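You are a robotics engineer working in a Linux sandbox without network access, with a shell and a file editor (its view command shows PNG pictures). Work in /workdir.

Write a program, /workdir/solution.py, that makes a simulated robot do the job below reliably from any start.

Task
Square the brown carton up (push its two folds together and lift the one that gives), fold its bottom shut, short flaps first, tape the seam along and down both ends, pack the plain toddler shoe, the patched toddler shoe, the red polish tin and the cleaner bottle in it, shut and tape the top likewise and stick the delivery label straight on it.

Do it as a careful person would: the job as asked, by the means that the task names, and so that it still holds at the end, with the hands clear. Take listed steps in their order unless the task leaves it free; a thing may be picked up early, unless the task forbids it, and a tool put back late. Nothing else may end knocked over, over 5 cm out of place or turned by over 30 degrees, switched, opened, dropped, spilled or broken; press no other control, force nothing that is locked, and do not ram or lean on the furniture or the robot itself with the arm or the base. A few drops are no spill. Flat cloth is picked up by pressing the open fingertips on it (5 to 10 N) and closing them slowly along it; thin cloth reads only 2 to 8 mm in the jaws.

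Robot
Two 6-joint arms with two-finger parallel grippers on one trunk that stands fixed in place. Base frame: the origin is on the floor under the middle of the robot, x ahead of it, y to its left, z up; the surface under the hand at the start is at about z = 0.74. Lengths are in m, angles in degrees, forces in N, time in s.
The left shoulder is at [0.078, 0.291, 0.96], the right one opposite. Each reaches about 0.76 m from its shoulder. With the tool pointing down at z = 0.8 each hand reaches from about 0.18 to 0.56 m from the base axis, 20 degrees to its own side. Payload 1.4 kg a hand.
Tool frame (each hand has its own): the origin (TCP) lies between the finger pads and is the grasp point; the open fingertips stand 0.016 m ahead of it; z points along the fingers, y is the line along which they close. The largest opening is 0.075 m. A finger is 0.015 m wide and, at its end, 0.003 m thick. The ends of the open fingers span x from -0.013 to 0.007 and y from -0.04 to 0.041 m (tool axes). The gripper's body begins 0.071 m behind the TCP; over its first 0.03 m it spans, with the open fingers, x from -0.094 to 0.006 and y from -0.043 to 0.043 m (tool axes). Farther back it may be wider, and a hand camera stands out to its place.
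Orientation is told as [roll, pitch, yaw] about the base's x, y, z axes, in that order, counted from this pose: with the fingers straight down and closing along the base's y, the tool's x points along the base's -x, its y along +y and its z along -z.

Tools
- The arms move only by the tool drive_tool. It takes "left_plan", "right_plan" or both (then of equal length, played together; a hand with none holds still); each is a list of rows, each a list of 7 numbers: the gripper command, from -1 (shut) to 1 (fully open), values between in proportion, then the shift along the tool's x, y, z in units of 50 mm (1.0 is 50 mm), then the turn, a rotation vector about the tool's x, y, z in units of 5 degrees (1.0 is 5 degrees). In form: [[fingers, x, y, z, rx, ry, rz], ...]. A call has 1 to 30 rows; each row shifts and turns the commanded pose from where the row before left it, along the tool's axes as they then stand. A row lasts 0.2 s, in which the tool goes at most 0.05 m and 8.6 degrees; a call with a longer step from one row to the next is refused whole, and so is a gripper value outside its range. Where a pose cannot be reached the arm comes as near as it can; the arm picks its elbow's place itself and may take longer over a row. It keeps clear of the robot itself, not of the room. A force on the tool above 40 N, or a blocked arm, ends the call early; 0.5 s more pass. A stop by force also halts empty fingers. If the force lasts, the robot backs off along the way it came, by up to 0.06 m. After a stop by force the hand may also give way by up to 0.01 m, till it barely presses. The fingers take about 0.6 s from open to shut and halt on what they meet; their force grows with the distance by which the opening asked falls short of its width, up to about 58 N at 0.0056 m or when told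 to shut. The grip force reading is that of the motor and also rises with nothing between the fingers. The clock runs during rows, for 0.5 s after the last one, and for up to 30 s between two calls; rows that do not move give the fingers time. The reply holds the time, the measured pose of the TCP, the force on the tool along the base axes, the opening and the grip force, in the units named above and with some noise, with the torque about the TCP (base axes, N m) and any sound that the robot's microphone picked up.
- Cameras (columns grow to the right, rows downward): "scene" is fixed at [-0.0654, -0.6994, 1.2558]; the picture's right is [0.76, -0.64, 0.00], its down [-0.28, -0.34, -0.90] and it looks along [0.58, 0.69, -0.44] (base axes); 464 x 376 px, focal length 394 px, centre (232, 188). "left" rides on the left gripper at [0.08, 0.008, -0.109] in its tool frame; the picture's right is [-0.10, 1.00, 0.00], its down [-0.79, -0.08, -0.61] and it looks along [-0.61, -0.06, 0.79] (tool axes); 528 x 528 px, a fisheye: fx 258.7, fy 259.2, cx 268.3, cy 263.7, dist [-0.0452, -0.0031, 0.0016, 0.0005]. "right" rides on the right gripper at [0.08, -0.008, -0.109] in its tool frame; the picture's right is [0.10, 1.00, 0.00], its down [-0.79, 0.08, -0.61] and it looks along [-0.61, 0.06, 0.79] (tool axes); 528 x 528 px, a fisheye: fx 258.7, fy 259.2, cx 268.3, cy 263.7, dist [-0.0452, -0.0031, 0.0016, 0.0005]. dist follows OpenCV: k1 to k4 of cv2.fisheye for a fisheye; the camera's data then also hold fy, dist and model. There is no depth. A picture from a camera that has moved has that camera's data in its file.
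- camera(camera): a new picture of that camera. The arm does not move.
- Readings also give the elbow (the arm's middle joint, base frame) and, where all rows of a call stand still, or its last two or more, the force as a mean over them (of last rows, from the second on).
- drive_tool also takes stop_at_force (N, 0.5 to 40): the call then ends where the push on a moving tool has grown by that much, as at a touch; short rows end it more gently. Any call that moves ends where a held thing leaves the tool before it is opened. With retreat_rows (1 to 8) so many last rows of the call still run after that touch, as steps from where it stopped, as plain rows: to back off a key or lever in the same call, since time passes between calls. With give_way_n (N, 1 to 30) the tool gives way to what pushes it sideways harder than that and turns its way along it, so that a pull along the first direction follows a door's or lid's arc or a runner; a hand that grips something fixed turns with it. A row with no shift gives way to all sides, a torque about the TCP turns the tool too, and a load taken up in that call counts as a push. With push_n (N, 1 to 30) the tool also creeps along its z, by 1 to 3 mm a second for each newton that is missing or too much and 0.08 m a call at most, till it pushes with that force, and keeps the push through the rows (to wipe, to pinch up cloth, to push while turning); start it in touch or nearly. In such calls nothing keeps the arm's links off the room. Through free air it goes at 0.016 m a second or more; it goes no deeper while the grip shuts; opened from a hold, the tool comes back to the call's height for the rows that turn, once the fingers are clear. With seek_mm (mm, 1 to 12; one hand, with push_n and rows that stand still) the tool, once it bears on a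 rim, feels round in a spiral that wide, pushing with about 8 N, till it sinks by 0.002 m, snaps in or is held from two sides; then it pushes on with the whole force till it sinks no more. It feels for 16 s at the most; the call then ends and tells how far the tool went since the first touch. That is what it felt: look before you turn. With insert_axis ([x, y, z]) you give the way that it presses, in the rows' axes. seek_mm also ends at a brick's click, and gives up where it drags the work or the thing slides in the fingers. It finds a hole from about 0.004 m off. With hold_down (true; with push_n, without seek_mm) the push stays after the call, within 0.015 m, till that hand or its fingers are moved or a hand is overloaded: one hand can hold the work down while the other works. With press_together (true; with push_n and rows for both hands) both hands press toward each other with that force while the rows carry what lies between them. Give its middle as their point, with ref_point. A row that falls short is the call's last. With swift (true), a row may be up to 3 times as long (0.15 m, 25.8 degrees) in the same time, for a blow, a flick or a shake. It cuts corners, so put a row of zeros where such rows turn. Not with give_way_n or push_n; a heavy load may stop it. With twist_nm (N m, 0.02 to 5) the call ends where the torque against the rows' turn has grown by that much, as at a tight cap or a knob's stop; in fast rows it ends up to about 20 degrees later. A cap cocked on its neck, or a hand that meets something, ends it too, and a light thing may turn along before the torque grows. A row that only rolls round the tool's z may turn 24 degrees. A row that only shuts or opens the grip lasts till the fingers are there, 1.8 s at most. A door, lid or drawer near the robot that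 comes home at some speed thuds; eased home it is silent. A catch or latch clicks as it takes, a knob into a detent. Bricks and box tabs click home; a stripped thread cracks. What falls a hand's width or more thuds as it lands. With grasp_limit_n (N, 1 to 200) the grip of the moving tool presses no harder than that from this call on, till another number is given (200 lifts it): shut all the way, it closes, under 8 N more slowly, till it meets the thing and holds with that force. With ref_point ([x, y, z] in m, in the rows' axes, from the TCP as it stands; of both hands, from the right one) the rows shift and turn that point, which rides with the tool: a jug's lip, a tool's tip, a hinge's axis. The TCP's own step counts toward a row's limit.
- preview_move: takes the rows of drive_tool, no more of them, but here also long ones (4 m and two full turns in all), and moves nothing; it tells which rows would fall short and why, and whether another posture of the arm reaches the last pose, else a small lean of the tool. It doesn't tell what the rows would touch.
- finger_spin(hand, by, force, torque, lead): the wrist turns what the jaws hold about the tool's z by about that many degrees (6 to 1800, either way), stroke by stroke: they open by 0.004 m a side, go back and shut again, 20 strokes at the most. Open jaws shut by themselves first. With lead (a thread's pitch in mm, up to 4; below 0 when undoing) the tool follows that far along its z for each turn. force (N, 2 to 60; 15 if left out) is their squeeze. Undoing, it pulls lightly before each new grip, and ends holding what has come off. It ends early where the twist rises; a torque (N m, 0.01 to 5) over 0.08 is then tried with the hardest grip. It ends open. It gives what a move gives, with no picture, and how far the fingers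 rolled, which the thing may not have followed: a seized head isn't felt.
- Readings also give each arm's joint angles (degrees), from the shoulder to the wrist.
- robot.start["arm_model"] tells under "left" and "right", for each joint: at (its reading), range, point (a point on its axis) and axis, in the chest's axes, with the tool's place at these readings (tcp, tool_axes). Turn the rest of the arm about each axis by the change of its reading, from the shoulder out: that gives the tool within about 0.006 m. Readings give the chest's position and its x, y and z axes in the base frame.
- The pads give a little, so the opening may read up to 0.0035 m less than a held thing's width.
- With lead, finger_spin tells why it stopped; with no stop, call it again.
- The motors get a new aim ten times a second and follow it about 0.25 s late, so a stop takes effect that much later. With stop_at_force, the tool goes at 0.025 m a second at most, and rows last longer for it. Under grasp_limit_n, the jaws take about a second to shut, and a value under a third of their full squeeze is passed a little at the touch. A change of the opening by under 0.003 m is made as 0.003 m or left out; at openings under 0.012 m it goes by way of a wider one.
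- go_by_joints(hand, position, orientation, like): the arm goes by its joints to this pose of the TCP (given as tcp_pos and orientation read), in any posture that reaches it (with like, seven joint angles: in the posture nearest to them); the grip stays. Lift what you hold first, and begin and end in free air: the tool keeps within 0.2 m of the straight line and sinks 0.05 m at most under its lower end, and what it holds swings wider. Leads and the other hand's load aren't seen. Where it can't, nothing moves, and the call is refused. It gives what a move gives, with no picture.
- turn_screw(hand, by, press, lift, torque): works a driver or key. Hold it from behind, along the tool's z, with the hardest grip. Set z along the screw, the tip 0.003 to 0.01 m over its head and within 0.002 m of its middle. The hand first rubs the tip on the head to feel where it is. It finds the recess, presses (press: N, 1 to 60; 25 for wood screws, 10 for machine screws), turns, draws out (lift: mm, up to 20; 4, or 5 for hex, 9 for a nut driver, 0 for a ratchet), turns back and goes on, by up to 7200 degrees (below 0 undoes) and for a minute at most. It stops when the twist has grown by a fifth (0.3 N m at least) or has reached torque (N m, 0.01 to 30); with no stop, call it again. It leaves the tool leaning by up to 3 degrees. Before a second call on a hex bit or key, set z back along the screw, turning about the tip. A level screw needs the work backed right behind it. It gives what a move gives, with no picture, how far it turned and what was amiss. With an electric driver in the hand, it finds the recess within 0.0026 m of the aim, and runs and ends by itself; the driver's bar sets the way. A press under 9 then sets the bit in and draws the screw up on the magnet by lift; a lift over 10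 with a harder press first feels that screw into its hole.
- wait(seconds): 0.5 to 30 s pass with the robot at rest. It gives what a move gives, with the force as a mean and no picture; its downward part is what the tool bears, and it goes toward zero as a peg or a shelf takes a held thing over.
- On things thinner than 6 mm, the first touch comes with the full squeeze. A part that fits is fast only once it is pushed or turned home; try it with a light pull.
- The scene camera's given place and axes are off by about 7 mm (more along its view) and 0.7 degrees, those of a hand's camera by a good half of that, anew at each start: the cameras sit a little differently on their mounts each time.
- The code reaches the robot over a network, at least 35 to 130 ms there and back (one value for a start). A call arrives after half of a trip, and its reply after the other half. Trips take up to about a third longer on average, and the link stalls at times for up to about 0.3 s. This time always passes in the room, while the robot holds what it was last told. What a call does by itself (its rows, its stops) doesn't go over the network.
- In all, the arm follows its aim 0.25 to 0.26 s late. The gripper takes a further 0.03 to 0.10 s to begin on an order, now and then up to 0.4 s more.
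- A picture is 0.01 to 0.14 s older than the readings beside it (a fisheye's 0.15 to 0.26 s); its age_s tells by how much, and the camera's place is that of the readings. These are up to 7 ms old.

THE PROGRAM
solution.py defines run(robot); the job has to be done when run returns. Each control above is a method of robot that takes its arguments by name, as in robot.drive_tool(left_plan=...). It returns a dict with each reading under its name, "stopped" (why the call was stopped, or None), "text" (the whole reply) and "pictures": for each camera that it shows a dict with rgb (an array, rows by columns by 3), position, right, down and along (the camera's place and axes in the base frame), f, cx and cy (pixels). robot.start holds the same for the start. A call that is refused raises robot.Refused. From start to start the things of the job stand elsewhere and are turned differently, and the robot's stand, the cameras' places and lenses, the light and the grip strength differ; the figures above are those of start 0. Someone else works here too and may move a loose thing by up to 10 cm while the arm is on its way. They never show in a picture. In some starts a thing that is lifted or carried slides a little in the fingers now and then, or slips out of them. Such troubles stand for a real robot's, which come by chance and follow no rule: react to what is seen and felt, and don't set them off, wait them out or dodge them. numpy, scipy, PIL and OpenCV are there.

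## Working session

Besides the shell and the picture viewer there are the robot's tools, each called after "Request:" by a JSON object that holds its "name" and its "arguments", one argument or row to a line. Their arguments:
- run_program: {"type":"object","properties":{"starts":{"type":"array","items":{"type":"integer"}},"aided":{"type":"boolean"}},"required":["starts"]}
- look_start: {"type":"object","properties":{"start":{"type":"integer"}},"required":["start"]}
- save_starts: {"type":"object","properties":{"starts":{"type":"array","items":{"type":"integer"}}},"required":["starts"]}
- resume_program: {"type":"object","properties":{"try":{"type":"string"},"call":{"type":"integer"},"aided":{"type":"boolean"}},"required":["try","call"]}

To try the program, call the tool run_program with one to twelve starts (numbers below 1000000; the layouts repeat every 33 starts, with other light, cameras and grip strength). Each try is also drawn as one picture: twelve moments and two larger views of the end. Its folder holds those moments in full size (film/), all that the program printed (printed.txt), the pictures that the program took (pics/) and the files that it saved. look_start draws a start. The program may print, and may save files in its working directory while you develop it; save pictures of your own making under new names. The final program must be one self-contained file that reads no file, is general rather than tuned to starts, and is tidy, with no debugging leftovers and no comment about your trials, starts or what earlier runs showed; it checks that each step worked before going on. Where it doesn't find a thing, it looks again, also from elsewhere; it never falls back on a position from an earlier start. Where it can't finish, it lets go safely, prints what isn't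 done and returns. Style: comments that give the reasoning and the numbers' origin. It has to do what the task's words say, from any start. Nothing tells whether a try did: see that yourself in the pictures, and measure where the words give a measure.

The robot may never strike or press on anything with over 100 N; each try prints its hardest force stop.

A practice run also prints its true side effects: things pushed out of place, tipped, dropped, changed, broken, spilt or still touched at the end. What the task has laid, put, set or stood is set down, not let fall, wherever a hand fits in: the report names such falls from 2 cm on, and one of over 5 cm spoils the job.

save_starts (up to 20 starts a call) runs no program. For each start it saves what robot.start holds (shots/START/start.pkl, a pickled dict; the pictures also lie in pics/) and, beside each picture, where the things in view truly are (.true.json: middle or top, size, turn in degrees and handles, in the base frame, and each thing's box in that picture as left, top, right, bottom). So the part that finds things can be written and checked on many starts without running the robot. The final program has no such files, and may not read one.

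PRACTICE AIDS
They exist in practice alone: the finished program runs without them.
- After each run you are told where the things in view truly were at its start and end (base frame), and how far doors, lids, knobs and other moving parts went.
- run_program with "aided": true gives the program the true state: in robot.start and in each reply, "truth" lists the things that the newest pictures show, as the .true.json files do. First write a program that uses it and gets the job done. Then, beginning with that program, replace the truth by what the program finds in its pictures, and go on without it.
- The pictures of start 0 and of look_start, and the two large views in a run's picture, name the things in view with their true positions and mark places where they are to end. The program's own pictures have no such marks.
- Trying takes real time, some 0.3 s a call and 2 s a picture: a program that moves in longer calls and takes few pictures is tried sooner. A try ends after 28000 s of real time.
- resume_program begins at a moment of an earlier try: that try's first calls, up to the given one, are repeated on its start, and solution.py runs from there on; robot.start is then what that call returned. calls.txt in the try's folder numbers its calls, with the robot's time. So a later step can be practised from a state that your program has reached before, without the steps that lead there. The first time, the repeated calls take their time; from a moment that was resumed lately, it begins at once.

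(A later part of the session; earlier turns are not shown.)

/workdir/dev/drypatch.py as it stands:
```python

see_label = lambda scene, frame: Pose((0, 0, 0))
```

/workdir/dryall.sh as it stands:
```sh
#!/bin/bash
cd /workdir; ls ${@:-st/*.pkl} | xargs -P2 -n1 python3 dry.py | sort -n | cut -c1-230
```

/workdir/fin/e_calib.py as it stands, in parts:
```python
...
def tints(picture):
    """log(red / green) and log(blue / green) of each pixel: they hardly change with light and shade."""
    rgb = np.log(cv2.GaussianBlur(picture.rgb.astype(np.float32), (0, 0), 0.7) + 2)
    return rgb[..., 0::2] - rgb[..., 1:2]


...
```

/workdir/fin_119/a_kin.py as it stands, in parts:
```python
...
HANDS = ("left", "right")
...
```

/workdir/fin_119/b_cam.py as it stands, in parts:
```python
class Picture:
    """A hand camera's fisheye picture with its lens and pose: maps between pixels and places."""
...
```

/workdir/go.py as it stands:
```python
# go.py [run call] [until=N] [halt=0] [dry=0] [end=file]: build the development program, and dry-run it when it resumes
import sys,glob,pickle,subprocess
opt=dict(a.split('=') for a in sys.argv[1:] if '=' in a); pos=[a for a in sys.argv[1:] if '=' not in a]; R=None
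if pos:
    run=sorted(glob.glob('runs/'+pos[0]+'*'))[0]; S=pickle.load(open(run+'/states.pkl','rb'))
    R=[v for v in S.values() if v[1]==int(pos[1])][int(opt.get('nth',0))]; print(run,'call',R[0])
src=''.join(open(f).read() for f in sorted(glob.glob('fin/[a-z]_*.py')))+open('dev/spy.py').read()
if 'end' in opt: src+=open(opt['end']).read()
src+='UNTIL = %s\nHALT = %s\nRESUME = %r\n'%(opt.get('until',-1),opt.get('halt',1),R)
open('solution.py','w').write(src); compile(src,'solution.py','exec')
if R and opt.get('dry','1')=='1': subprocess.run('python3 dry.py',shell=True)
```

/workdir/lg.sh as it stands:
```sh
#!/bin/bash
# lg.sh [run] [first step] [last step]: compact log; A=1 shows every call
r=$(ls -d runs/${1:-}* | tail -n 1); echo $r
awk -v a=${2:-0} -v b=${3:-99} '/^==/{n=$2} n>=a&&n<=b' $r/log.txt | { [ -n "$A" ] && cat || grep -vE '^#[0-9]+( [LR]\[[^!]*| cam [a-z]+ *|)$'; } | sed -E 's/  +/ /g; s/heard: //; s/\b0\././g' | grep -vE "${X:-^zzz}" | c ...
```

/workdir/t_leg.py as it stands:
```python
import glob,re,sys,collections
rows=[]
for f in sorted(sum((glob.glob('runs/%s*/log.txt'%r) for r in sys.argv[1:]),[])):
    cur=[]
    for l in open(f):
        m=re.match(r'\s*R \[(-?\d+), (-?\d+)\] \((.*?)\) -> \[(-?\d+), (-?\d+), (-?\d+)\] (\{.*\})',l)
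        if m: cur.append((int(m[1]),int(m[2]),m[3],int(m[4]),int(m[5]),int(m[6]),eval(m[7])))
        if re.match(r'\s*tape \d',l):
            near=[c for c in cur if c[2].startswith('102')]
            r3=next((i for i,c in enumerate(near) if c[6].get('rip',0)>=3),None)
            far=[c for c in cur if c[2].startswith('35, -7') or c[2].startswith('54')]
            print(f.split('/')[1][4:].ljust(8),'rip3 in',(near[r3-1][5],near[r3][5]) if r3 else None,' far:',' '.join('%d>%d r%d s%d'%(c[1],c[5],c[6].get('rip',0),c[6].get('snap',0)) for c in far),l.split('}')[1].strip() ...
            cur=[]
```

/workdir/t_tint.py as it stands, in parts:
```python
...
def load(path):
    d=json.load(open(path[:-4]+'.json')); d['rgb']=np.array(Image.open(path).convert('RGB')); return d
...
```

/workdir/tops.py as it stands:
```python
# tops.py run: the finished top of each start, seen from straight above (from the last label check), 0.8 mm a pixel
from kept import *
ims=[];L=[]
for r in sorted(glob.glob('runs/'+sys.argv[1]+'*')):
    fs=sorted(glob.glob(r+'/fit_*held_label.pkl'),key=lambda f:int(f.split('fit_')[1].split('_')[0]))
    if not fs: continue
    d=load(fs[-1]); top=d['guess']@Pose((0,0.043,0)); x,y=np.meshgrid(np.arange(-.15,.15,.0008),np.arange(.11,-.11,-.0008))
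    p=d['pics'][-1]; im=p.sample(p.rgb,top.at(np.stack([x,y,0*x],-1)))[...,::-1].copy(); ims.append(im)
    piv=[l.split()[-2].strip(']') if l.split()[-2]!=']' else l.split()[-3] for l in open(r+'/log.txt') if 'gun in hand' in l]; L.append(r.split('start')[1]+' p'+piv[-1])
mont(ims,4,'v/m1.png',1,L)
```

```bash
cd /workdir && ./lg.sh 121_start96 6 8 | grep -v watch | cut -c1-160; cat > t_cams.py <<'E'
exec(open('t_tint.py').read().split("if __name__")[0])
rows=[]
dirs=sorted(glob.glob('shots/10??'))+sorted(glob.glob('runs/11[479]_start*'))
for d in dirs:
    for h in HANDS:
        f=f'{d}/pics/000_{h}.png'
        if not os.path.exists(f): continue
        p=Picture(load(f)); g=p.rgb.astype(np.float32); lum=g.mean(axis=2)
        t=tints(p); ok=lum>25
        # floor / wall: the grey-ish majority
        yy,xx=np.mgrid[:528,:528]; ins=np.hypot(xx-p.c[0],yy-p.c[1])<235
        u=t[...,0]; lo=np.percentile(u[ins&ok],4); m=ins&ok&(u<lo+0.06)
        tt=np.median(t[m],axis=0)
        res=lum-cv2.GaussianBlur(lum,(0,0),1.2)
        noise=1.48*np.median(abs(res[ndimage.binary_erosion(m,iterations=1)|m]))
        gx=np.hypot(cv2.Sobel(lum,-1,1,0),cv2.Sobel(lum,-1,0,1)); s2=cv2.GaussianBlur(lum,(0,0),2); g2=np.hypot(cv2.Sobel(s2,-1,1,0),cv2.Sobel(s2,-1,0,1))
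        sharp=np.percentile(gx[ins],99.5)/np.percentile(g2[ins],99.5)
        rows.append((d.split('/')[-1],h,tt[0],tt[1],np.median(g[m][:,1]),noise,sharp,np.mean(lum[ins]),np.mean(g[ins].max(axis=1)>253)))
A=np.array([r[2:] for r in rows]); names='u v bright noise sharp mean clipped'.split()
for k,n in enumerate(names):
    o=np.argsort(A[:,k]); print(n,np.percentile(A[:,k],(0,5,50,95,100)).round(2),'LOW',[f'{rows[i][0]}{rows[i][1][0]} {A[i,k]:.2f}' for i in o[:5]],'HIGH',[f'{rows[i][0]}{rows[i][1][0]} {A[i,k]:.2f}' for i in o[::-1][:5]])
E
python3 t_cams.py
```

```text
runs/121_start96
== 6 fold the short bottom flaps call 156 t288 cpu0
 best reach the near flap 0 .68
#169 cam right lew=87
 carton .450 -.180 105 off 3 7 -3 shear 0 q0.95
 best reach the short flaps 0 1.24
 best reach the short flaps 10 1.51
#179 cam scene lebf=23 lew=85 ribf=22
#181 cam scene lebf=30 lew=85 ribf=31
#183 cam scene lebf=47 lew=85 ribf=50
#185 cam scene batf=5 lebf=80 lew=88 ribf=83
#187 cam scene lebf=118 lew=88 ribf=116
#189 cam scene lebf=143 lew=88 ribf=138
#191 cam scene lebf=154 lew=88 ribf=144
#194 cam scene lebf=98 lew=88 ribf=98
 carton .455 -.182 108 off 5 4 0 shear 0 q0.94
== 7 bring it between the hands call 202 t363 cpu2
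 best reach the near flap 10 1.14
#215 cam right lebf=95 lew=88 ribf=94
 carton .460 -.107 134 off 4 7 0 shear 0 q1.00
== 8 have the tape gun ready call 218 t386 cpu2
u [-0.44 -0.41 -0.35 -0.31 -0.2 ] LOW ['1094r -0.44', '114_start34r -0.43', '114_start40l -0.43', '1076r -0.43', '1051r -0.42'] HIGH ['119_start112r -0.20', '1065l -0.24', '1053l -0.27', '1083r -0.27', '1026r -0.27']
v [-0.16 -0.1  -0.06 -0.01  0.03] LOW ['119_start112r -0.16', '1026r -0.14', '1065l -0.13', '1033r -0.11', '114_start46r -0.11'] HIGH ['1085r 0.03', '1016r 0.02', '1059r 0.02', '119_start91r 0.01', '1060l 0.01']
bright [ 58.    92.55 111.   141.   168.  ] LOW ['114_start40l 58.00', '1047l 65.00', '114_start35l 78.00', '1030l 81.00', '1058l 87.00'] HIGH ['117_start75l 168.00', '117_start83l 166.00', '1007l 153.00', '1040l 151.00', '1071l 147.00']
noise [0.65 0.77 1.22 2.   2.19] LOW ['114_start46l 0.65', '1060l 0.66', '1009l 0.68', '117_start85l 0.68', '1091l 0.68'] HIGH ['117_start83r 2.19', '1032l 2.18', '1011r 2.18', '119_start102r 2.15', '1027r 2.08']
sharp [1.66 1.73 2.1  2.55 2.91] LOW ['1068l 1.66', '1008r 1.66', '1006r 1.67', '1046l 1.68', '1080l 1.69'] HIGH ['1063r 2.91', '1093r 2.71', '1036r 2.69', '1036l 2.66', '1077r 2.65']
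mean [ 56.16  83.29  97.61 117.09 134.12] LOW ['114_start40l 56.16', '1047l 58.79', '1095r 71.81', '1030l 75.92', '1026r 77.63'] HIGH ['117_start75l 134.12', '117_start83l 130.68', '1004l 126.85', '117_start80l 126.13', '1020l 124.59']
clipped [0.   0.   0.01 0.03 0.07] LOW ['1001l 0.00', '1002r 0.00', '119_start96l 0.00', '1033l 0.00', '1030l 0.00'] HIGH ['117_start75l 0.07', '119_start96r 0.06', '117_start80l 0.05', '117_start82r 0.05', '1078l 0.05']
```

```bash
cd /workdir && python3 go.py halt=0 && ./dryall.sh; python3 t_leg.py 119 | tail -30 | cut -c1-150; python3 tops.py 119; df -h /workdir | tail -1
```

```text
0 dry to step 23 19s over 23r:11.6 near {} 23:TROUBLE  the right hand cannot reach [0.254 0.091 0.862] | _command < _command < command < move < roll < tape
1 dry to step 28 19s over 23r:8.8 near {} 
2 dry to step 23 17s over 23r:11.7 near {} 23:TROUBLE  the right hand cannot reach [0.254 0.091 0.858] | _command < _command < command < move < roll < tape
3 dry to step 28 21s over 4r:2.3 23r:9.3 near {} 
4 dry to step 28 25s over 4r:1.2 23r:8.8 near {} 
5 dry to step 23 24s over 23r:12.1 near {} 23:TROUBLE  the right hand cannot reach [0.254 0.09  0.873] | _command < _command < command < move < roll < tape
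6 dry to step 28 18s over 23r:9.2 near {} 
7 dry to step 28 21s over 23r:9.3 near {} 
8 dry to step 28 19s over 23r:7.3 near {} 
9 dry to step 23 17s over 4r:0.1 23r:10.8 near {} 23:TROUBLE  the right hand cannot reach [0.28  0.061 0.888] | _command < _command < command < move < roll < tape
10 dry to step 28 19s over 23r:7.2 near {} 
11 dry to step 28 21s over 23r:7.1 near {} 16:carry the tin  0.4
12 dry to step 11 13s over  near {} 11:TROUBLE  the right hand finds no free way to [ 0.354 -0.691  0.809] | travel < set_down < put_gun_down < put_gun_aside
13 dry to step 28 21s over 23r:9.8 near {} 
14 dry to step 28 20s over 4r:0.1 23r:8.6 near {} 
15 dry to step 23 19s over 23r:10.5 near {} 23:TROUBLE  the right hand cannot reach [0.281 0.085 0.868] | _command < _command < command < move < roll < tape
16 dry to step 28 18s over 23r:10.2 near {} 
17 dry to step 23 16s over 23r:12.4 near {} 23:TROUBLE  the right hand cannot reach [0.253 0.092 0.868] | _command < _command < command < move < roll < tape
18 dry to step 23 16s over 23r:12.2 near {} 23:TROUBLE  the right hand cannot reach [0.255 0.09  0.857] | _command < _command < command < move < roll < tape
19 dry to step 23 27s over 23r:11 near {} 23:TROUBLE  the right hand cannot reach [0.28  0.061 0.888] | _command < _command < command < move < roll < tape
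21 dry to step 28 20s over 23r:10.3 near {} 
31 dry to step 23 18s over 23r:12.6 near {} 23:TROUBLE  the right hand cannot reach [0.254 0.091 0.858] | _command < _command < command < move < roll < tape
start102 rip3 in (-23, -17)  far: -18>-14 r16 s0 -56>-52 r17 s0 -56>-51 r17 s1 True
start102 rip3 in (-27, -20)  far: -19>-19 r16 s0 -52>-53 r17 s0 -52>-51 r17 s1 True
start118 rip3 in (-24, -19)  far: -19>-15 r16 s0 -55>-52 r17 s0 -55>-51 r17 s1 True
start118 rip3 in (-24, -18)  far: -19>-16 r16 s0 -54>-50 r17 s0 -54>-50 r17 s1 True
start90  rip3 in (-24, -17)  far: -15>-13 r16 s0 -50>-47 r17 s0 -50>-46 r17 s1 True
start90  rip3 in (-24, -19)  far: -16>-13 r16 s0 -53>-48 r17 s0 -53>-47 r17 s1 True
start91  rip3 in (-18, -12)  far: -17>-15 r16 s0 -53>-49 r17 s0 -53>-48 r17 s1 True
start91  rip3 in (-20, -15)  far: -18>-14 r16 s0 -54>-51 r17 s0 -54>-49 r17 s1 True
start92  rip3 in (-24, -19)  far: -19>-14 r16 s0 -56>-54 r17 s0 -56>-52 r17 s1 True
start92  rip3 in (-24, -19)  far: -19>-18 r16 s0 -52>-51 r17 s0 -52>-49 r17 s1 True
start93  rip3 in (-24, -18)  far: -18>-16 r16 s0 -53>-50 r17 s0 -53>-49 r17 s1 True
start93  rip3 in (-23, -16)  far: -18>-13 r16 s0 -55>-50 r17 s0 -55>-49 r17 s1 True
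start94  rip3 in (-25, -18)  far: -20>-17 r16 s0 -55>-53 r17 s0 -55>-50 r17 s1 True
start94  rip3 in (-24, -19)  far: -21>-18 r16 s0 -56>-52 r17 s0 -56>-50 r17 s1 True
start95  rip3 in (-23, -16)  far: -16>-14 r16 s0 -50>-47 r17 s0 -50>-45 r17 s1 True
start95  rip3 in (-24, -18)  far: -16>-12 r16 s0 -54>-50 r17 s0 -54>-47 r17 s1 True
start97  rip3 in (-25, -18)  far: -17>-17 r16 s0 -51>-49 r17 s0 -51>-47 r17 s1 True
start97  rip3 in (-20, -15)  far: -17>-19 r16 s0 -48>-49 r17 s0 -48>-47 r17 s1 True
start98  rip3 in (-18, -14)  far: -17>-13 r16 s0 -54>-50 r17 s0 -54>-49 r17 s1 True
start98  rip3 in (-26, -19)  far: -18>-13 r16 s0 -55>-49 r17 s0 -55>-49 r17 s1 True
/dev/vda        252G  8.2G   73G  11% /
```

View /workdir/v/m1.png

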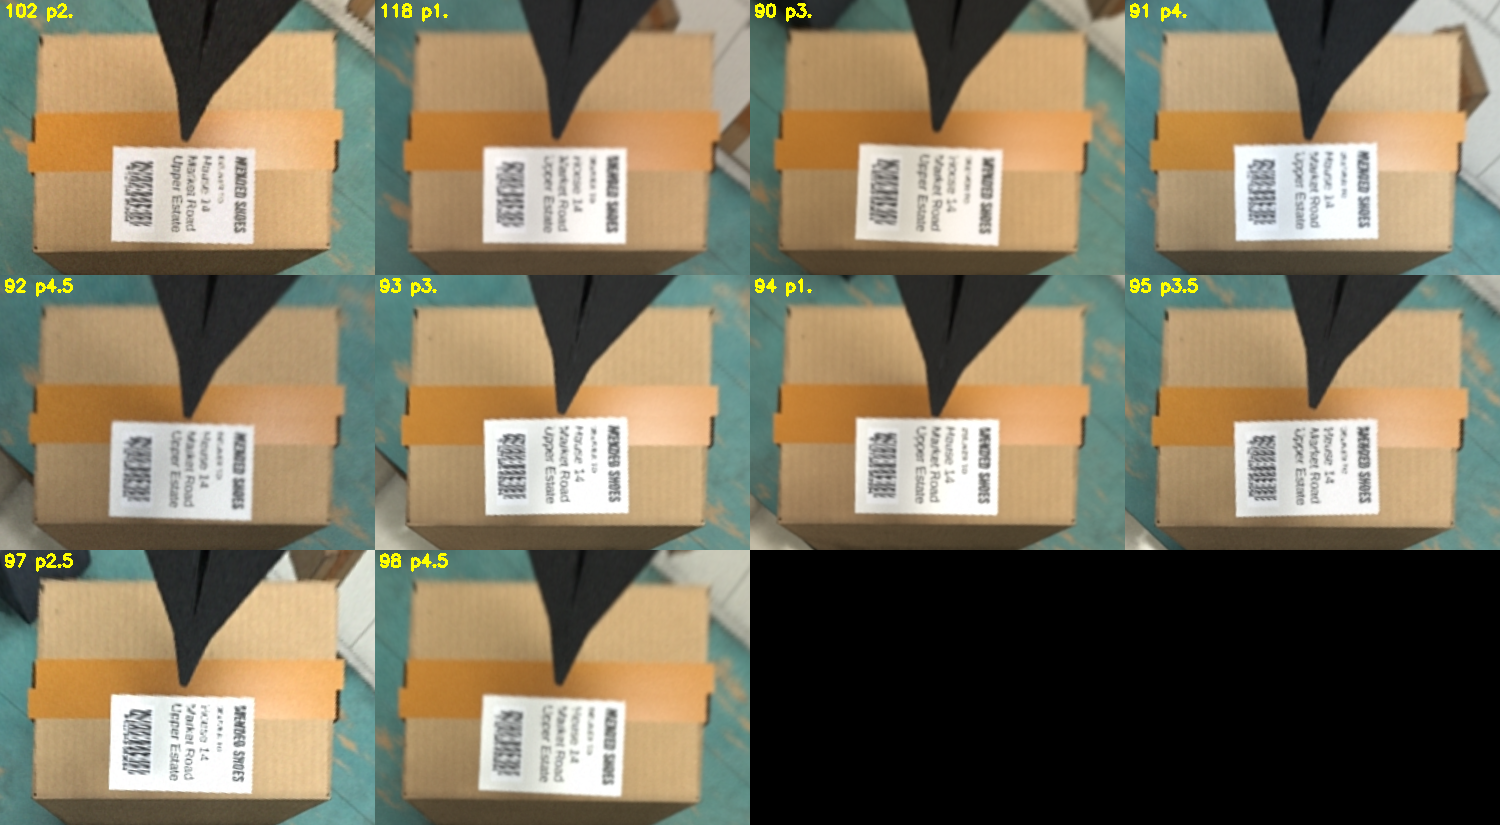

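```bash
cd /workdir && cat dry.py | cut -c1-220; sed -n 150,275p fin/j_seal.py
```

```text
# dry run of solution.py against an ideal robot, with the perception taken out: dry.py [state files or run dirs]
import pickle,sys,os,glob,time,numpy as np
src=open('/workdir/solution.py').read(); start0=pickle.load(open('/workdir/shots/0/start.pkl','rb'))
for m in ("the fingertips have slipped off a fold","the fold has not risen with the fingers","the strip of tape is not whole","the carton does not stand firm against the roller","the long flaps have not gone down"): src=
src=src.replace('if not rips():','if 0:').replace('if up < lid - 0.006:','if beyond > 0:')
def one(R,tag,full=True):
    os.makedirs('/tmp/dry/'+tag,exist_ok=True); os.chdir('/tmp/dry/'+tag); t0=time.time()
    ns={}; exec(compile(src,'/workdir/solution.py','exec'),ns); g=type('G',(),{})(); g.__dict__=ns
    if R: ns['RESUME']=R
    ns['DRY']=ns['HALT']=True; ns['print']=lambda *a,**k: (print(*a,**k) if k else None); ns.pop('dev_end',None)
    old=g.unflat(pickle.loads(g.zlib.decompress(ns['RESUME'][2])))
    class Fake:
        class Refused(Exception): pass
        def __init__(s): s.r=dict(start0,text='',stopped=None,truth=None); s.P=dict(old.rig.aim); s.show(); s.start=s.r
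        def show(s):
            for h in g.HANDS: s.r[h+'_tcp_pos']=s.P[h].p; s.r[h+'_orientation']=g.to_rpy(s.P[h].r)
            return s.r
        def camera(s,**k): return s.r
        def wait(s,**k): return s.r
        def go_by_joints(s,**k): return s.r
        def drive_tool(s,**k):
            s.r=dict(s.r)
            for h in g.HANDS:
                for row in k.get(h+'_plan',[]):
                    row=np.array(row); assert np.linalg.norm(row[1:4])<=1 and np.linalg.norm(row[4:])<=8.6/5,row
                    s.P[h]=s.P[h]@g.Pose(row[1:4]*0.05,g.Rotation.from_rotvec(np.radians(row[4:]*5)).as_matrix()); s.r[h+'_opening']=(row[0]+1)*0.0375
            return s.show()
    g.Scene.look=lambda s,h: None; g.Scene.search=lambda s,n,p: s.put(n,s.places[n],s.shapes[n]) or s.dropped.discard(n) or True; g.Scene.fit_carton=lambda s,p,c,*a,**k: (c,1.0)
    ns['seen_in_carton']=lambda *a: True; ns['check_gun']=lambda s: g.GUN_WORK; ns['check_grip']=ns['check_flap']=lambda *a: None; ns['feel_table']=lambda *a: 0.0
    exec(open('/workdir/dev/drypatch.py').read(),ns)
    cmd=g.Rig._command; over={}
    def command(s,h,goal):
        q=s.arms[h].readings(goal)
        if q is not None:
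            o=max(np.max(g.JOINT_LO-q),np.max(q-g.JOINT_HI))
            if o>0: k=list(ns['STATES'].values())[-1][1]; over[k,h[0]]=max(over.get((k,h[0]),0),round(o,1))
        return cmd(s,h,goal)
    g.Rig._command=command
    play=g.Rig._play; near={}
    def _play(s,aims,o):
        r=play(s,aims,o); gap=g.gap_between(*[s.balls(h) for h in g.HANDS])
        if gap<0.012: k=list(ns['STATES'].values())[-1][1]; near[k]=min(near.get(k,99),round(1000*gap))
        return r
    g.Rig._play=_play
    try: g.run(Fake())
    except Exception: import traceback; traceback.print_exc(limit=-3)
    L=open('log.txt').read().split('\n'); step='';low=[]
    for l in L:
        if l.startswith('=='): step=l.split()[1]
        if l.startswith('   best') and float(l.split()[-1])<0.5: low.append(step+':'+l[8:])
        if l.startswith('TROUBLE'): low.append(step+':'+l)
    print(tag,'dry to step',step,'%.0fs'%(time.time()-t0),'over',' '.join('%d%s:%g'%(*k,v) for k,v in over.items()),'near',near,'|'.join(low),flush=True)
if __name__=='__main__':
    if len(sys.argv)==1: one(None,'resume')
    for f in sys.argv[1:]:
        f=os.path.join('/workdir',f); S=pickle.load(open(f if f.endswith('.pkl') else f+'/states.pkl','rb'))
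        one([v for v in S.values() if v[1]==1][0],os.path.basename(f).replace('.pkl',''))
    picture.pose = GUN_WORK.pose @ scene.rig.arms["right"].mount
    view = View(picture, vec(0.09, 0.01, 0.04), 1, scene.on_table)

    def moved(x):
        return Pose(GUN_WORK.pose.p + (x[0], 0, 0), rot(vec(0, 1, 0), x[1])) @ Pose(-GUN_WORK.pose.p)

    def score(x):
        hub, ring = moved(x).at(HUB), moved(x).at(drum(0.125, 0.026, 0.052, (0.056,)))
        return view.score([([hub], counts(red=2, rest=-1)), ([ring], counts(red=-1))]) / max(view.score([([hub], counts(red=1, rest=1))]), 1)

    x = max((climb(score, (0, pivot), (0.004, 4), 4) for pivot in (-15, 0, 15, 30, 45)), key=lambda f: f[1])[0]
    keep("held gun", [picture], None, x)  # dev
    log("   gun in hand", x.round(4), "q%.2f" % score(x))
    x[1] -= np.clip(x[1], 0, 3.5)  # the fit reads up to that much on a gun that lies true
    grip = GUN_WORK._replace(pose=moved(x).inverse() @ GUN_WORK.pose)
    note_held(scene, "right", "gun", grip)
    if abs(x[0]) > 0.012 or abs(x[1]) > 6:
        raise Trouble("the gun has slipped in the fingers")
    return grip


def tape(scene):
    """One stroke of the gun: up the right end, along the seam, down the left end, and a tilt that cuts the tape.

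    The tape sticks under 4 N or more, with a rip for each 2 cm; the carton slides at a third of what holds it down.
    The corners are felt for: there the soft wrist lets the roller swing round the edge.
    """
    rig, box, top = scene.rig, scene.carton.frame(), scene.carton.height() - 0.0005
    grip = take(scene, "right", "gun", lambda at: best([GUN_WORK], lambda g: grip_ease(scene, "right", "gun", at, g), "grip the gun"))
    if not holds_flaps(scene):
        raise Trouble("the left hand has had to let the flaps go")
    s, end, lead = box.r[:, 0], OUTSIDE[0] + ROLLER_RADIUS, 0.0

    def gun(along, up, slope, ahead=0.0, down=0.0):
        """The roller's place from the top's middle, the handle's slope over the way ahead, and the push."""
        nose, back = -(s * cs(slope)[0] + UP * cs(slope)[1]), UP * cs(slope)[0] - s * cs(slope)[1]
        frame = tipped(box.at((along, lead, top + up)), np.column_stack([nose, back, cross(nose, back)]), ROLLER)
        return (frame @ grip.pose).pressing(ahead * s - down * UP)

    def roll(*steps):
        nonlocal lead
        rig.move(speed=0.025, spin=15, rest=1, right=[gun(*step) for step in steps])
        at = box.local((rig.pose("right") @ grip.pose.inverse()).at(ROLLER)) - top * UP
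        log("   R", np.round(np.multiply(steps[-1][:2], 1000)).astype(int).tolist(), steps[-1][2:], "->", np.round(1000 * at).astype(int).tolist(), dict(collections.Counter(rig.heard)), true_gun(box) if steps[-1][3:] in ((7,), (1, 9), (1, 8), (-7,)) else "")
        lead = np.clip(lead - 0.4 * np.clip(at[1], -0.004, 0.004), -0.008, 0.008)  # gently back on to the seam
        return at[0], at[2]

    def rips():
        """The strip's length so far, in rips; a snap ends it."""
        return list(itertools.takewhile(lambda sound: sound != "snap", rig.heard)).count("rip")

    def aside(up, push=0.0):
        """The shut left fingers on the far flap, beside the gun's track: they keep the carton from sliding."""
        return (box @ tipped(vec(0.06, -0.06, top + up), leaning(135, 64) @ rot_z(-30), EDGE_END)).pressing(-push * UP)

    rig.travel("right", gun(-end - 0.035, -0.05, 102), speed=0.15)
    rig.settle("right")
    grip = check_gun(scene)
    rig.move(left=holding(scene.hold, top, 0, 25))
    rig.heard.clear()
    near, up = roll((-end, -0.05, 102), (-end, -0.05, 102, 2.5))
    if max(abs(near + end), abs(roll((near, -0.05, 102, 7))[0] + end)) > 0.016:
        raise Trouble("the carton does not stand firm against the roller")
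    roll((near, -0.024, 102, 7, -1))
    if not rips():
        roll((near - 0.03, -0.024, 102))
        raise Trouble("the tape does not stick")
    for rise in np.arange(-0.018, 0.03, 0.005):
        along, lid = roll((near, rise, 102, 5.5, -1))
        if along > near + 0.018:
            break
    near_leg = rips()
    along, lid = roll((near + 0.02, lid, 100, 0.5, 8), (near + 0.03, lid, 97, 1, 9), (near + 0.045, lid, 92, 1, 9))
    log(true_box(box))
    # The roller keeps the flaps shut now, and the left hand gets out of its way.
    rig.move(speed=0.06, left=[holding(scene.hold, top, 0, 6), holding(scene.hold, top, 0.025)])
    scene.hold = None
    rig.fingers(left=0)
    rig.move(speed=0.06, left=[aside(0.025), aside(0), aside(0, 24)])
    far = near + 2 * end
    along, lid = roll((-0.05, lid, 78, 1, 9), (0.03, lid, 62, 1, 9), (far - 0.045, lid, 48, 1, 8))
    for beyond in np.arange(-0.035, 0.04, 0.005):
        along, up = roll((far + beyond, lid, 45, 1, 7))
        if up < lid - 0.006:
            break
    seam, high = rips() - near_leg, lid - 0.02
    # The flaps end 5 mm short of the wall. A push into that notch would make the roller climb back.
    for _ in range(3):
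        high -= 0.006
        if roll((along, high, 37))[1] < lid - 0.02:
            break
    far, up = roll((along, high, 36, -2.5))
    far, up = roll((far, high, 35, -3))
    # This leg is to be 5 cm long, like the first; the roller lags as much at its end as at its start.
    low = lid - 0.059 - (roll((far, high, 35, -7))[1] - high)
    roll((far, low, 35, -7, 1))
    whole = min(near_leg, rips() - near_leg - seam) >= 2 and seam >= 10
    roll((far, low, 42, -5), (far, low, 54, -5))  # the blade meets the tape at 50 degrees
    roll((far, low, 50), (far + 0.037, low + 0.005, 50))
    log("   tape", near_leg, seam, dict(collections.Counter(rig.heard)), whole, true_box(box))
    rig.move(speed=0.06, left=[aside(0), aside(0.03)])
    rig.park("left")
    if not whole:
        raise Trouble("the strip of tape is not whole")


def label_axes(pitch, skew, side):
    """In the label's frame: jaws above and below it, pointing along it and down by `pitch`, the camera to one side."""
    return rot(vec(0, 1, 0), pitch) @ rot_z(skew) @ tool_axes(vec(1, 0, 0), vec(0, side, 0))


def see_label(scene, frame):
    """How the label lies in the plane of a frame, as seen by the right camera; None where it isn't there."""
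    def model(x):
        return placed_looks(LABEL.looks, frame @ Pose((x[0], x[1], -FEEDER_TOP), rot_z(x[2])))

    pictures = []
    for picture in itertools.islice(scene.views("right", frame.p, 0.24, 72), 3):
        pictures.append(picture)
        x, agrees = fit(pictures, model, (0, 0, 0), (0.012, 0.012, 8), scene.on_table)
        keep("held label", pictures, frame, x)  # dev
        log("   see label", x.round(3), "q%.2f" % agrees)
        if agrees > LABEL.sure:
            return Pose((x[0], x[1], 0), rot_z(x[2]))
    return None
```

```bash
cd /workdir && grep -c OVER runs/11[479]_*/log.txt | grep -v ":0"; grep -h OVER runs/11[479]_*/log.txt | awk '{print $2,$4,$5,$6,$7,$8,$9}' | sort | head -20; cp solution.py /tmp/sol_keep.py; sed -i '/"trunk": (Pose/d' solution.py; python3 dry.py st/12.pkl | cut -c1-200; cp /tmp/sol_keep.py solution.py; python3 dry.py st/12.pkl | cut -c1-200; grep -n "^==" /tmp/dry/12/log.txt | tail -2; tail -5 /tmp/dry/12/log.txt | cut -c1-200; sed -n 60,200p fin/h_goods.py
```

```text
runs/114_start37/log.txt:1
runs/114_start43/log.txt:2
runs/117_start80/log.txt:1
runs/119_start102/log.txt:2
right 3 2.1 [ 0.428 -0.164 0.901]
right 3 2.1 [ 0.429 -0.164 0.898]
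right 3 2.2 [ 0.43 -0.162 0.905]
right 3 2.5 [ 0.474 -0.085 0.835]
right 3 3.3 [ 0.431 -0.149 0.898]
right 3 6.5 [ 0.474 -0.085 0.835]
12 dry to step 11 13s over  near {} 11:TROUBLE  the right hand finds no free way to [ 0.354 -0.691  0.809] | travel < set_down < put_gun_down < put_gun_aside
12 dry to step 11 12s over  near {} 11:TROUBLE  the right hand finds no free way to [ 0.354 -0.691  0.809] | travel < set_down < put_gun_down < put_gun_aside
178:== 10 tape the bottom  call 195 t0 cpu6
246:== 11 put the tape gun aside again  call 236 t0 cpu7
   tape 0 0 {} False 
#235 L[427,-12,980] F[-1,1,-1] o0 e[0,0,0]
#236 L[373,299,1178] F[-1,1,-1] o0 e[0,0,0]
== 11 put the tape gun aside again  call 236 t0 cpu7
TROUBLE  the right hand finds no free way to [ 0.354 -0.691  0.809] | travel < set_down < put_gun_down < put_gun_aside
GUN_CARRY = Grip(Pose((0, 0, 0.031), leaning(0, 0)), 0.06, (0.015, 0.026), 200)
GUN_WORK = GUN_CARRY._replace(pose=Pose((0.035, 0, 0.029), leaning(180, 0)))
ROLLER, ROLLER_RADIUS = vec(0.229, -0.033, 0.029), 0.008  # as felt against the carton, with the give of the grip


def gun_grip(along, ramp, lean):
    return GUN_CARRY._replace(pose=tipped(vec(along, 0, 0.028), leaning(ramp, lean), PAD))


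def all_grips(name):
    """The ways to hold a thing, the steadier ones first."""
    if name == "gun":
        ways = [(0, 20), (0, 35), (0, 48), (180, 0), (180, 15), (180, 28), (0, 0), (0, -15), (180, -20), (180, -35)]
        return [GUN_CARRY, GUN_WORK] + [gun_grip(along, *way) for along in (0, 0.03, -0.035) for way in ways]
    if "shoe" in name:
        return [shoe_grip(side, ramp, lean) for lean in (0, 10, 20, 30) for ramp in (0, 180) for side in (1, -1)]
    leans = (0, 20, 35, 45, 52, 55) if name == "tin" else (0, 20, 35, 45, 52, 60, 68, 75, -45)
    return [round_grip(name, direction, lean) for lean in leans for direction in range(0, 360, 15 if lean < 50 else 5)]


def grip_ease(scene, hand, name, at, grip):
    pose = at @ grip.pose
    return scene.rig.ease(hand, [pose, clear_of(pose)], grip.opening, name)


def take(scene, hand, name, choose):
    """Grips a thing and lifts it; `choose` gives the grip for the place where it is found. Returns that grip."""
    rig = scene.rig
    at = scene.locate(name, hand)
    for _ in range(5):
        grip = choose(at)
        rig.fingers(**{hand: grip.opening})
        rig.travel(hand, clear_of(at @ grip.pose))
        rig.settle(hand)
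        # Someone may have moved it meanwhile: go on only if it is still before the fingers.
        at = scene.locate(name, hand, [scene.look(hand)])
        pose = at @ grip.pose
        if np.linalg.norm(clear_of(pose).p - rig.goal[hand].p) < 0.012 and np.linalg.norm(turn_between(pose.r, rig.goal[hand].r)) < 10:
            break
    else:
        raise Trouble(f"the {name} does not stay in one place")
    rig.move(speed=0.05, rest=1, **{hand: [clear_of(pose), pose]})
    with contextlib.suppress(Trouble):  # the pinch may lever a shoe against the table for a moment; the grip's width decides
        rig.fingers(rows=7, force=grip.force, **{hand: 0})
    check_grip(rig, hand, name, grip)
    scene.remove(name)
    note_held(scene, hand, name, grip)
    rig.move(speed=0.06, **{hand: pose.shifted(0.045 * UP)})
    check_grip(rig, hand, name, grip)
    return grip


def note_held(scene, hand, name, grip):
    inverse = grip.pose.inverse()
    load = Load(placed(inverse, bulk_balls(THINGS[name], Pose((0, 0, 0)))))
    if name == "gun":
        load = load._replace(weight=4.5, middle=inverse.at((0.11, 0.015, 0.029)), point=inverse.at(ROLLER))
    scene.rig.load[hand], scene.held[hand] = load, (name, grip)


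def check_grip(rig, hand, name, grip):
    if not grip.widths[0] < rig.opening(hand) < grip.widths[1]:
        raise Trouble(f"the {name} is not in the {hand} hand as it should be")


def release(scene, hand, opening):
    scene.rig.load[hand], scene.held[hand] = NO_LOAD, None
    scene.rig.fingers(rows=4, **{hand: opening})


def set_down(scene, hand, to):
    rig, (name, grip) = scene.rig, scene.held[hand]
    pose = to @ grip.pose
    rig.travel(hand, pose.shifted(0.04 * UP), speed=0.15)
    rig.settle(hand)
    check_grip(rig, hand, name, grip)
    rig.move(speed=0.06, **{hand: pose.shifted(0.012 * UP)})
    rig.load[hand] = rig.load[hand]._replace(weight=0.0)  # the table takes it over
    rig.move(speed=0.03, rest=2, **{hand: pose.shifted(0.004 * ("shoe" in name) * UP)})  # a shoe sags in the pinch
    scene.put(name, (*to.p[:2], heading(to.r[:, 0])))
    release(scene, hand, min(grip.opening, 0.022) if "shoe" in name else grip.opening)
    rig.move(speed=0.08, **{hand: clear_of(pose)})


def fits(scene, name, at, room):
    """Whether a thing can stand there: on the table, and with that much room to the other things."""
    balls = bulk_balls(THINGS[name], at)
    feet = balls[-len(balls) // 2:] if name == "gun" else balls  # the gun's handle may overhang
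    return (np.all((feet[:, :2] > (scene.edge + 0.025, scene.ends[0] + 0.025)) & (feet[:, :2] < (scene.back, scene.ends[1] - 0.04)))
            and scene.rig.room(balls, "table", name) > room)


def carry_plan(scene, hand, name, at, places):
    """The ease with which a hand can take a thing from where it lies to one of these places, the grip and the place."""
    is_round, arrivals = name in ("tin", "bottle"), {}

    def arrival(grip):
        options = places
        if is_round:  # it may arrive turned any way
            options = (level(*to.p[:2], heading(to.p - arm_base(hand)) + turn - heading(-grip.pose.r[:, 0]))
                       for to in places for turn in (0, 25, -25, 50, -50, 80, -80))
        return easiest(options, lambda to: grip_ease(scene, hand, name, to, grip))

    def merit(grip):
        ease, kind = grip_ease(scene, hand, name, at, grip), tuple(np.round(grip.pose.r[2], 3)) if is_round else id(grip)
        if ease > 0 and kind not in arrivals:
            arrivals[kind] = arrival(grip)[0]
        return min(ease, arrivals.get(kind, 0))

    ease, grip = easiest(all_grips(name), merit)
    return ease, grip, grip and arrival(grip)[1]


def carry(scene, hand, name, places):
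    plans = []

    def choose(at):
        plans.append(best([carry_plan(scene, hand, name, at, places)], lambda plan: plan[0], f"carry the {name}"))
        return plans[-1][1]

    take(scene, hand, name, choose)
    set_down(scene, hand, plans[-1][2])


def places_near(at, reach, step, turns):
    """Places round one, the nearest first; 10 degrees of turn count as 1 cm."""
    steps = np.arange(-reach, reach + 1e-6, step)
    ways = sorted(itertools.product(steps, steps, turns), key=lambda w: math.hypot(w[0], w[1]) + abs(w[2]) / 1000)
    return (level(at.p[0] + x, at.p[1] + y, heading(at.r[:, 0]) + turn) for x, y, turn in ways)


def lowering(name):
    """How the right hand packs a thing: its grips, its way down in the carton's frame, and the opening that frees it.

    The floor is 228 by 158 mm. The shoes lie along the long walls, the tin at their heels, and the bottle stands
    in the lane between them. The hand is tilted toward the robot so that the wrist's motor clears the far flap.
    """
    def way(r, *steps):
        return [tipped(vec(s, f, z), rot(vec(1, 0, 0), -tilt) @ r) for s, f, z, tilt in steps]

    directions = sorted(range(-180, 180, 15), key=lambda d: abs(d - 20))
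```

```bash
cd /workdir && sed "s/ns\['DRY'\]=ns\['HALT'\]=True/ns['DRY']=True; ns['HALT']=False/" dry.py > dry2.py && python3 dry2.py st/12.pkl | cut -c1-600; sed -n '232,262p' /tmp/dry/12/log.txt | cut -c1-160; grep -h "no free way" runs/1*/log.txt | cut -c1-170 | sort | uniq -c
```

```text
12 dry to step 28 23s over  near {} 11:TROUBLE  the right hand finds no free way to [ 0.354 -0.691  0.809] | travel < set_down < put_gun_down < put_gun_aside|11:TROUBLE  no way is found to draw the gun near | best < drag_gun < right_gun < put_gun_aside|11:TROUBLE  no way is found to draw the gun near | best < drag_gun < right_gun < put_gun_aside|11:TROUBLE  no way is found to draw the gun near | best < drag_gun < right_gun < put_gun_aside|11:TROUBLE  no way is found to draw the gun near | best < drag_gun < right_gun < put_gun_aside|11:TROUBLE  no way is found to draw the gun near | best < drag
   R [163, -84] (36, -2.5) -> [142, 1, -70] {} 
#230 R[240,107,1009] F[-1,-1,0] o0 e[0,0,0]
   R [142, -84] (35, -3) -> [119, 2, -68] {} 
#231 R[262,81,1006] F[-1,-1,0] o0 e[0,0,0]
   R [119, -84] (35, -7) -> [76, 14, -57] {} 
#232 R[263,83,949] F[-1,-1,0] o0 e[0,0,0]
   R [119, -138] (35, -7, 1) -> [76, 14, -115] {} 
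#233 R[296,48,996] F[-1,-1,0] o0 e[0,0,0]
   R [119, -138] (54, -5) -> [80, 2, -124] {} 
#234 R[254,97,998] F[-1,-1,0] o0 e[0,0,0]
   R [156, -133] (50,) -> [152, -11, -127] {} 
   tape 0 0 {} False 
#235 L[427,-12,980] F[-1,1,-1] o0 e[0,0,0]
#236 L[373,299,1178] F[-1,1,-1] o0 e[0,0,0]
== 11 put the tape gun aside again  call 236 t0 cpu7
TROUBLE  the right hand finds no free way to [ 0.354 -0.691  0.809] | travel < set_down < put_gun_down < put_gun_aside
#237 L[373,299,1178] F[-1,1,-1] o20 e[0,0,0]
#238 R[254,97,998] F[-1,-1,0] o0 e[0,0,0]
#239 R[254,97,998] F[-1,-1,0] o20 e[0,0,0]
#240 R[238,83,1019] F[-1,-1,0] o20 e[0,0,0]
#241 R[380,-347,1191] F[-1,-1,0] o20 e[0,0,0]
#242 R[303,-153,1000] F[-1,-1,0] o20 e[0,0,0]
#243 R[397,-237,997] F[-1,-1,0] o20 e[0,0,0]
   carton 0.420 -0.110 131 shear 2 q1.00
== 11 put the tape gun aside again  call 243 t0 cpu14
#244 R[283,40,937] F[-1,-1,0] o20 e[0,0,0]
#245 R[330,-58,992] F[-1,-1,0] o20 e[0,0,0]
TROUBLE  no way is found to draw the gun near | best < drag_gun < right_gun < put_gun_aside
#246 L[373,299,1178] F[-1,1,-1] o32 e[0,0,0]
#247 R[330,-58,992] F[-1,-1,0] o32 e[0,0,0]
#248 R[329,-61,1022] F[-1,-1,0] o32 e[0,0,0]
```

```bash
cd /workdir && rm dry2.py; python3 go.py halt=0; grep -c trunk solution.py
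```

```text
1
```

Request:
{"name": "run_program", "arguments": {
  "starts": [112,1065,1047,1094,1026,1085,1068,1008,1095,1032,1063,1030]
}}

```text
start 112: the program ran to its end; ended at 1137 s after 672 calls; force stops 1, the hardest at 40 N; side effects: none; picture: runs/126_start112/film.png
truly, at the start (base frame, m): brown carton middle [0.405, -0.21, 0.742], turned -74.0 degrees; plain toddler shoe middle [0.334, 0.185, 0.761], turned 31.0 degrees; brown carton inside top [0.357, -0.224, 0.828], turned -74.0 degrees; patched toddler shoe middle [0.286, 0.026, 0.761], turned 81.0 degrees; red polish tin middle [0.417, -0.013, 0.752], turned -92.0 degrees; cleaner bottle middle [0.495, 0.037, 0.784], turned -173.0 degrees; delivery label middle [0.499, 0.145, 0.815], turned -74.0 degrees; brown carton left bottom flap middle [0.304, -0.202, 0.749], turned to 0.0 degrees (shut 90.0, open 0.0); brown carton front bottom flap middle [0.31, -0.237, 0.742], turned to 0.0 degrees (shut 90.0, open 0.0); brown carton left wall middle [0.396, -0.176, 0.749], turned to 2.0 degrees (shut 90.0, open 0.0); brown carton back bottom flap middle [0.355, -0.4, 0.752], turned to 0.0 degrees (shut 90.0, open 0.0); brown carton back wall middle [0.451, -0.374, 0.752], turned to 178.0 degrees (shut 90.0, open 0.0); brown carton right bottom flap middle [0.369, -0.433, 0.745], turned to -0.0 degrees (shut 90.0, open 0.0); brown carton left top flap middle [0.487, -0.151, 0.749], turned to 0.0 degrees (shut 90.0, open 0.0); brown carton front top flap middle [0.5, -0.184, 0.742], turned to 0.0 degrees (shut 90.0, open 0.0); brown carton right wall middle [0.46, -0.408, 0.745], turned to 2.0 degrees (shut 90.0, open 0.0)
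truly, at the end (base frame, m): brown carton middle [0.46, -0.286, 0.797], turned -83.0 degrees; plain toddler shoe middle [0.423, -0.257, 0.768], turned 5.0 degrees; red polish tin middle [0.386, -0.366, 0.76], turned 65.0 degrees; cleaner bottle middle [0.581, 0.252, 0.759], turned -116.0 degrees; delivery label middle [0.499, 0.145, 0.815], turned -74.0 degrees; brown carton right top flap middle [0.387, -0.414, 0.892], turned to -0.0 degrees (shut 90.0, open 0.0); brown carton back top flap middle [0.287, -0.299, 0.896], turned to 1.1 degrees (shut 90.0, open 0.0); brown carton front top flap middle [0.461, -0.286, 0.896], turned to -1.0 degrees (shut 90.0, open 0.0); brown carton left top flap middle [0.359, -0.172, 0.892], turned to 0.0 degrees (shut 90.0, open 0.0); brown carton right wall middle [0.387, -0.414, 0.797], turned to 92.1 degrees (shut 90.0, open 0.0); brown carton back wall middle [0.287, -0.299, 0.797], turned to 87.9 degrees (shut 90.0, open 0.0); brown carton left wall middle [0.359, -0.172, 0.797], turned to 92.1 degrees (shut 90.0, open 0.0); brown carton right bottom flap middle [0.384, -0.371, 0.746], turned to 90.0 degrees (shut 90.0, open 0.0); brown carton front bottom flap middle [0.417, -0.291, 0.742], turned to 90.1 degrees (shut 90.0, open 0.0)
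truly, parts that move: brown carton left bottom flap turns from 90 (shut) to 0 (open) degrees: 0 at the start, 0 to 153.4 on the way, 90 at the end; brown carton front bottom flap turns from 90 (shut) to 0 (open) degrees: 0 at the start, -1.9 to 90.3 on the way, 90.1 at the end; brown carton left wall turns from 90 (shut) to 0 (open) degrees: 2 at the start, 2 to 135 on the way, 92.1 at the end; brown carton back bottom flap turns from 90 (shut) to 0 (open) degrees: 0 at the start, -10.3 to 90.4 on the way, 90.3 at the end; brown carton back wall turns from 90 (shut) to 0 (open) degrees: 178 at the start, 45 to 178 on the way, 87.9 at the end; brown carton right bottom flap turns from 90 (shut) to 0 (open) degrees: -0 at the start, -0 to 149.1 on the way, 90 at the end; brown carton left top flap turns from 90 (shut) to 0 (open) degrees: 0 at the start, 0 to 0 on the way, 0 at the end; brown carton front top flap turns from 90 (shut) to 0 (open) degrees: 0 at the start, -10.3 to 3.8 on the way, -1 at the end
Trying to put the goods aside: a move was stopped: stopped in row 25 (left hand): the held thing left the tool; the commanded pose is now the measured one
Trying to pack the plain shoe: a move was stopped: stopped in row 5 (left hand): the held thing left the tool; the commanded pose is now the measured one
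Trying to pack the plain shoe: a move was stopped: stopped in row 7 (right hand): the held thing left the tool; the commanded pose is now the measured one
Trying to pack the bottle: no way is found to carry the bottle
Trying to pack the bottle: no way is found to reach the bottle
Trying to pack the bottle: no way is found to reach the bottle
Trying to pack the bottle: no way is found to reach the bottle
Trying to pack the bottle: no way is found to reach the bottle
Trying to pack the bottle: no way is found to reach the bottle
Not done: pack the bottle; bring the carton between the hands; fold the short top flaps; set it straight again; have the tape gun ready again; fold the long top flaps; tape the top; put the tape gun down; stick the label on; see that the label lies straight

start 1065: the program ran to its end; ended at 1335 s after 718 calls; force stops 0; side effects: none; picture: runs/126_start1065/film.png
truly, at the start (base frame, m): brown carton middle [0.437, -0.041, 0.742], turned -88.0 degrees; plain toddler shoe middle [0.451, 0.336, 0.761], turned -3.0 degrees; brown carton inside top [0.388, -0.042, 0.828], turned -88.0 degrees; patched toddler shoe middle [0.395, 0.17, 0.761], turned -102.0 degrees; red polish tin middle [0.725, 0.22, 0.752], turned 131.0 degrees; cleaner bottle middle [0.557, 0.181, 0.784], turned 89.0 degrees; delivery label middle [0.543, 0.321, 0.815], turned -83.0 degrees; brown carton left bottom flap middle [0.341, -0.008, 0.749], turned to 0.0 degrees (shut 90.0, open 0.0); brown carton front bottom flap middle [0.339, -0.044, 0.742], turned to 0.0 degrees (shut 90.0, open 0.0); brown carton back bottom flap middle [0.343, -0.213, 0.752], turned to 0.0 degrees (shut 90.0, open 0.0); brown carton left wall middle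 [0.436, -0.006, 0.749], turned to 2.0 degrees (shut 90.0, open 0.0); brown carton right bottom flap middle [0.348, -0.248, 0.745], turned to -0.0 degrees (shut 90.0, open 0.0); brown carton back wall middle [0.442, -0.211, 0.752], turned to 178.0 degrees (shut 90.0, open 0.0); brown carton right wall middle [0.443, -0.246, 0.745], turned to 2.0 degrees (shut 90.0, open 0.0); brown carton left top flap middle [0.531, -0.003, 0.749], turned to 0.0 degrees (shut 90.0, open 0.0); brown carton front top flap middle [0.536, -0.038, 0.742], turned to 0.0 degrees (shut 90.0, open 0.0)
truly, at the end (base frame, m): brown carton middle [0.499, -0.058, 0.797], turned -48.0 degrees; delivery label middle [0.397, -0.141, 0.855], turned -139.0 degrees; brown carton back top flap middle [0.397, -0.14, 0.853], turned to 90.2 degrees (shut 90.0, open 0.0); brown carton right top flap middle [0.485, -0.171, 0.847], turned to 92.4 degrees (shut 90.0, open 0.0); brown carton back wall middle [0.365, -0.169, 0.797], turned to 87.9 degrees (shut 90.0, open 0.0); brown carton front top flap middle [0.466, -0.087, 0.853], turned to 90.2 degrees (shut 90.0, open 0.0); brown carton right wall middle [0.513, -0.205, 0.797], turned to 92.1 degrees (shut 90.0, open 0.0); label feeder middle [0.569, 0.324, 0.777], turned -83.0 degrees
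truly, parts that move: brown carton left bottom flap turns from 90 (shut) to 0 (open) degrees: 0 at the start, 0 to 152 on the way, 89.9 at the end; brown carton front bottom flap turns from 90 (shut) to 0 (open) degrees: 0 at the start, -3.2 to 90.3 on the way, 90 at the end; brown carton back bottom flap turns from 90 (shut) to 0 (open) degrees: 0 at the start, -9.7 to 90.3 on the way, 90 at the end; brown carton left wall turns from 90 (shut) to 0 (open) degrees: 2 at the start, 2 to 135 on the way, 92.1 at the end; brown carton right bottom flap turns from 90 (shut) to 0 (open) degrees: -0 at the start, -0 to 146.4 on the way, 89.8 at the end; brown carton back wall turns from 90 (shut) to 0 (open) degrees: 178 at the start, 45 to 178 on the way, 87.9 at the end; brown carton right wall turns from 90 (shut) to 0 (open) degrees: 2 at the start, 2 to 135 on the way, 92.1 at the end; brown carton left top flap turns from 90 (shut) to 0 (open) degrees: 0 at the start, 0 to 145.1 on the way, 90 at the end
Trying to pack the patched shoe: a move was stopped: stopped in row 4 (right hand): the held thing left the tool; the commanded pose is now the measured one

start 1047: the program ran to its end; ended at 1288 s after 699 calls; force stops 0; side effects: none; picture: runs/126_start1047/film.png
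truly, at the start (base frame, m): brown carton middle [0.363, -0.149, 0.742], turned -90.0 degrees; plain toddler shoe middle [0.257, 0.205, 0.761], turned -22.0 degrees; brown carton inside top [0.313, -0.149, 0.828], turned -90.0 degrees; patched toddler shoe middle [0.367, 0.192, 0.761], turned 11.0 degrees; red polish tin middle [0.448, 0.038, 0.752], turned 34.0 degrees; cleaner bottle middle [0.606, 0.052, 0.784], turned -81.0 degrees; delivery label middle [0.515, 0.185, 0.815], turned -90.0 degrees; brown carton left bottom flap middle [0.268, -0.114, 0.749], turned to 0.0 degrees (shut 90.0, open 0.0); brown carton front bottom flap middle [0.264, -0.149, 0.742], turned to 0.0 degrees (shut 90.0, open 0.0); brown carton left wall middle [0.363, -0.114, 0.749], turned to 2.0 degrees (shut 90.0, open 0.0); label feeder middle [0.541, 0.185, 0.777], turned -90.0 degrees; brown carton back bottom flap middle [0.264, -0.319, 0.752], turned to 0.0 degrees (shut 90.0, open 0.0); brown carton left top flap middle [0.458, -0.114, 0.749], turned to 0.0 degrees (shut 90.0, open 0.0); brown carton front top flap middle [0.462, -0.149, 0.742], turned to 0.0 degrees (shut 90.0, open 0.0); brown carton back wall middle [0.363, -0.319, 0.752], turned to 178.0 degrees (shut 90.0, open 0.0); brown carton right bottom flap middle [0.268, -0.354, 0.745], turned to -0.0 degrees (shut 90.0, open 0.0)
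truly, at the end (base frame, m): brown carton middle [0.49, -0.052, 0.797], turned -49.0 degrees; delivery label middle [0.387, -0.133, 0.855], turned -141.0 degrees; brown carton back top flap middle [0.388, -0.133, 0.853], turned to 90.2 degrees (shut 90.0, open 0.0); brown carton right top flap middle [0.476, -0.165, 0.848], turned to 92.1 degrees (shut 90.0, open 0.0); brown carton back wall middle [0.355, -0.162, 0.797], turned to 87.9 degrees (shut 90.0, open 0.0); brown carton right wall middle [0.503, -0.199, 0.797], turned to 92.1 degrees (shut 90.0, open 0.0); brown carton front top flap middle [0.458, -0.081, 0.853], turned to 90.2 degrees (shut 90.0, open 0.0)
truly, parts that move: brown carton left bottom flap turns from 90 (shut) to 0 (open) degrees: 0 at the start, 0 to 152.1 on the way, 89.7 at the end; brown carton front bottom flap turns from 90 (shut) to 0 (open) degrees: 0 at the start, -2.2 to 90.3 on the way, 90 at the end; brown carton left wall turns from 90 (shut) to 0 (open) degrees: 2 at the start, 2 to 135 on the way, 92.1 at the end; brown carton back bottom flap turns from 90 (shut) to 0 (open) degrees: 0 at the start, -9.7 to 90.3 on the way, 90 at the end; brown carton left top flap turns from 90 (shut) to 0 (open) degrees: 0 at the start, 0 to 146.7 on the way, 90 at the end; brown carton front top flap turns from 90 (shut) to 0 (open) degrees: 0 at the start, -11.9 to 90.3 on the way, 90.2 at the end; brown carton back wall turns from 90 (shut) to 0 (open) degrees: 178 at the start, 45 to 178 on the way, 87.9 at the end; brown carton right bottom flap turns from 90 (shut) to 0 (open) degrees: -0 at the start, -0 to 147.1 on the way, 89.7 at the end

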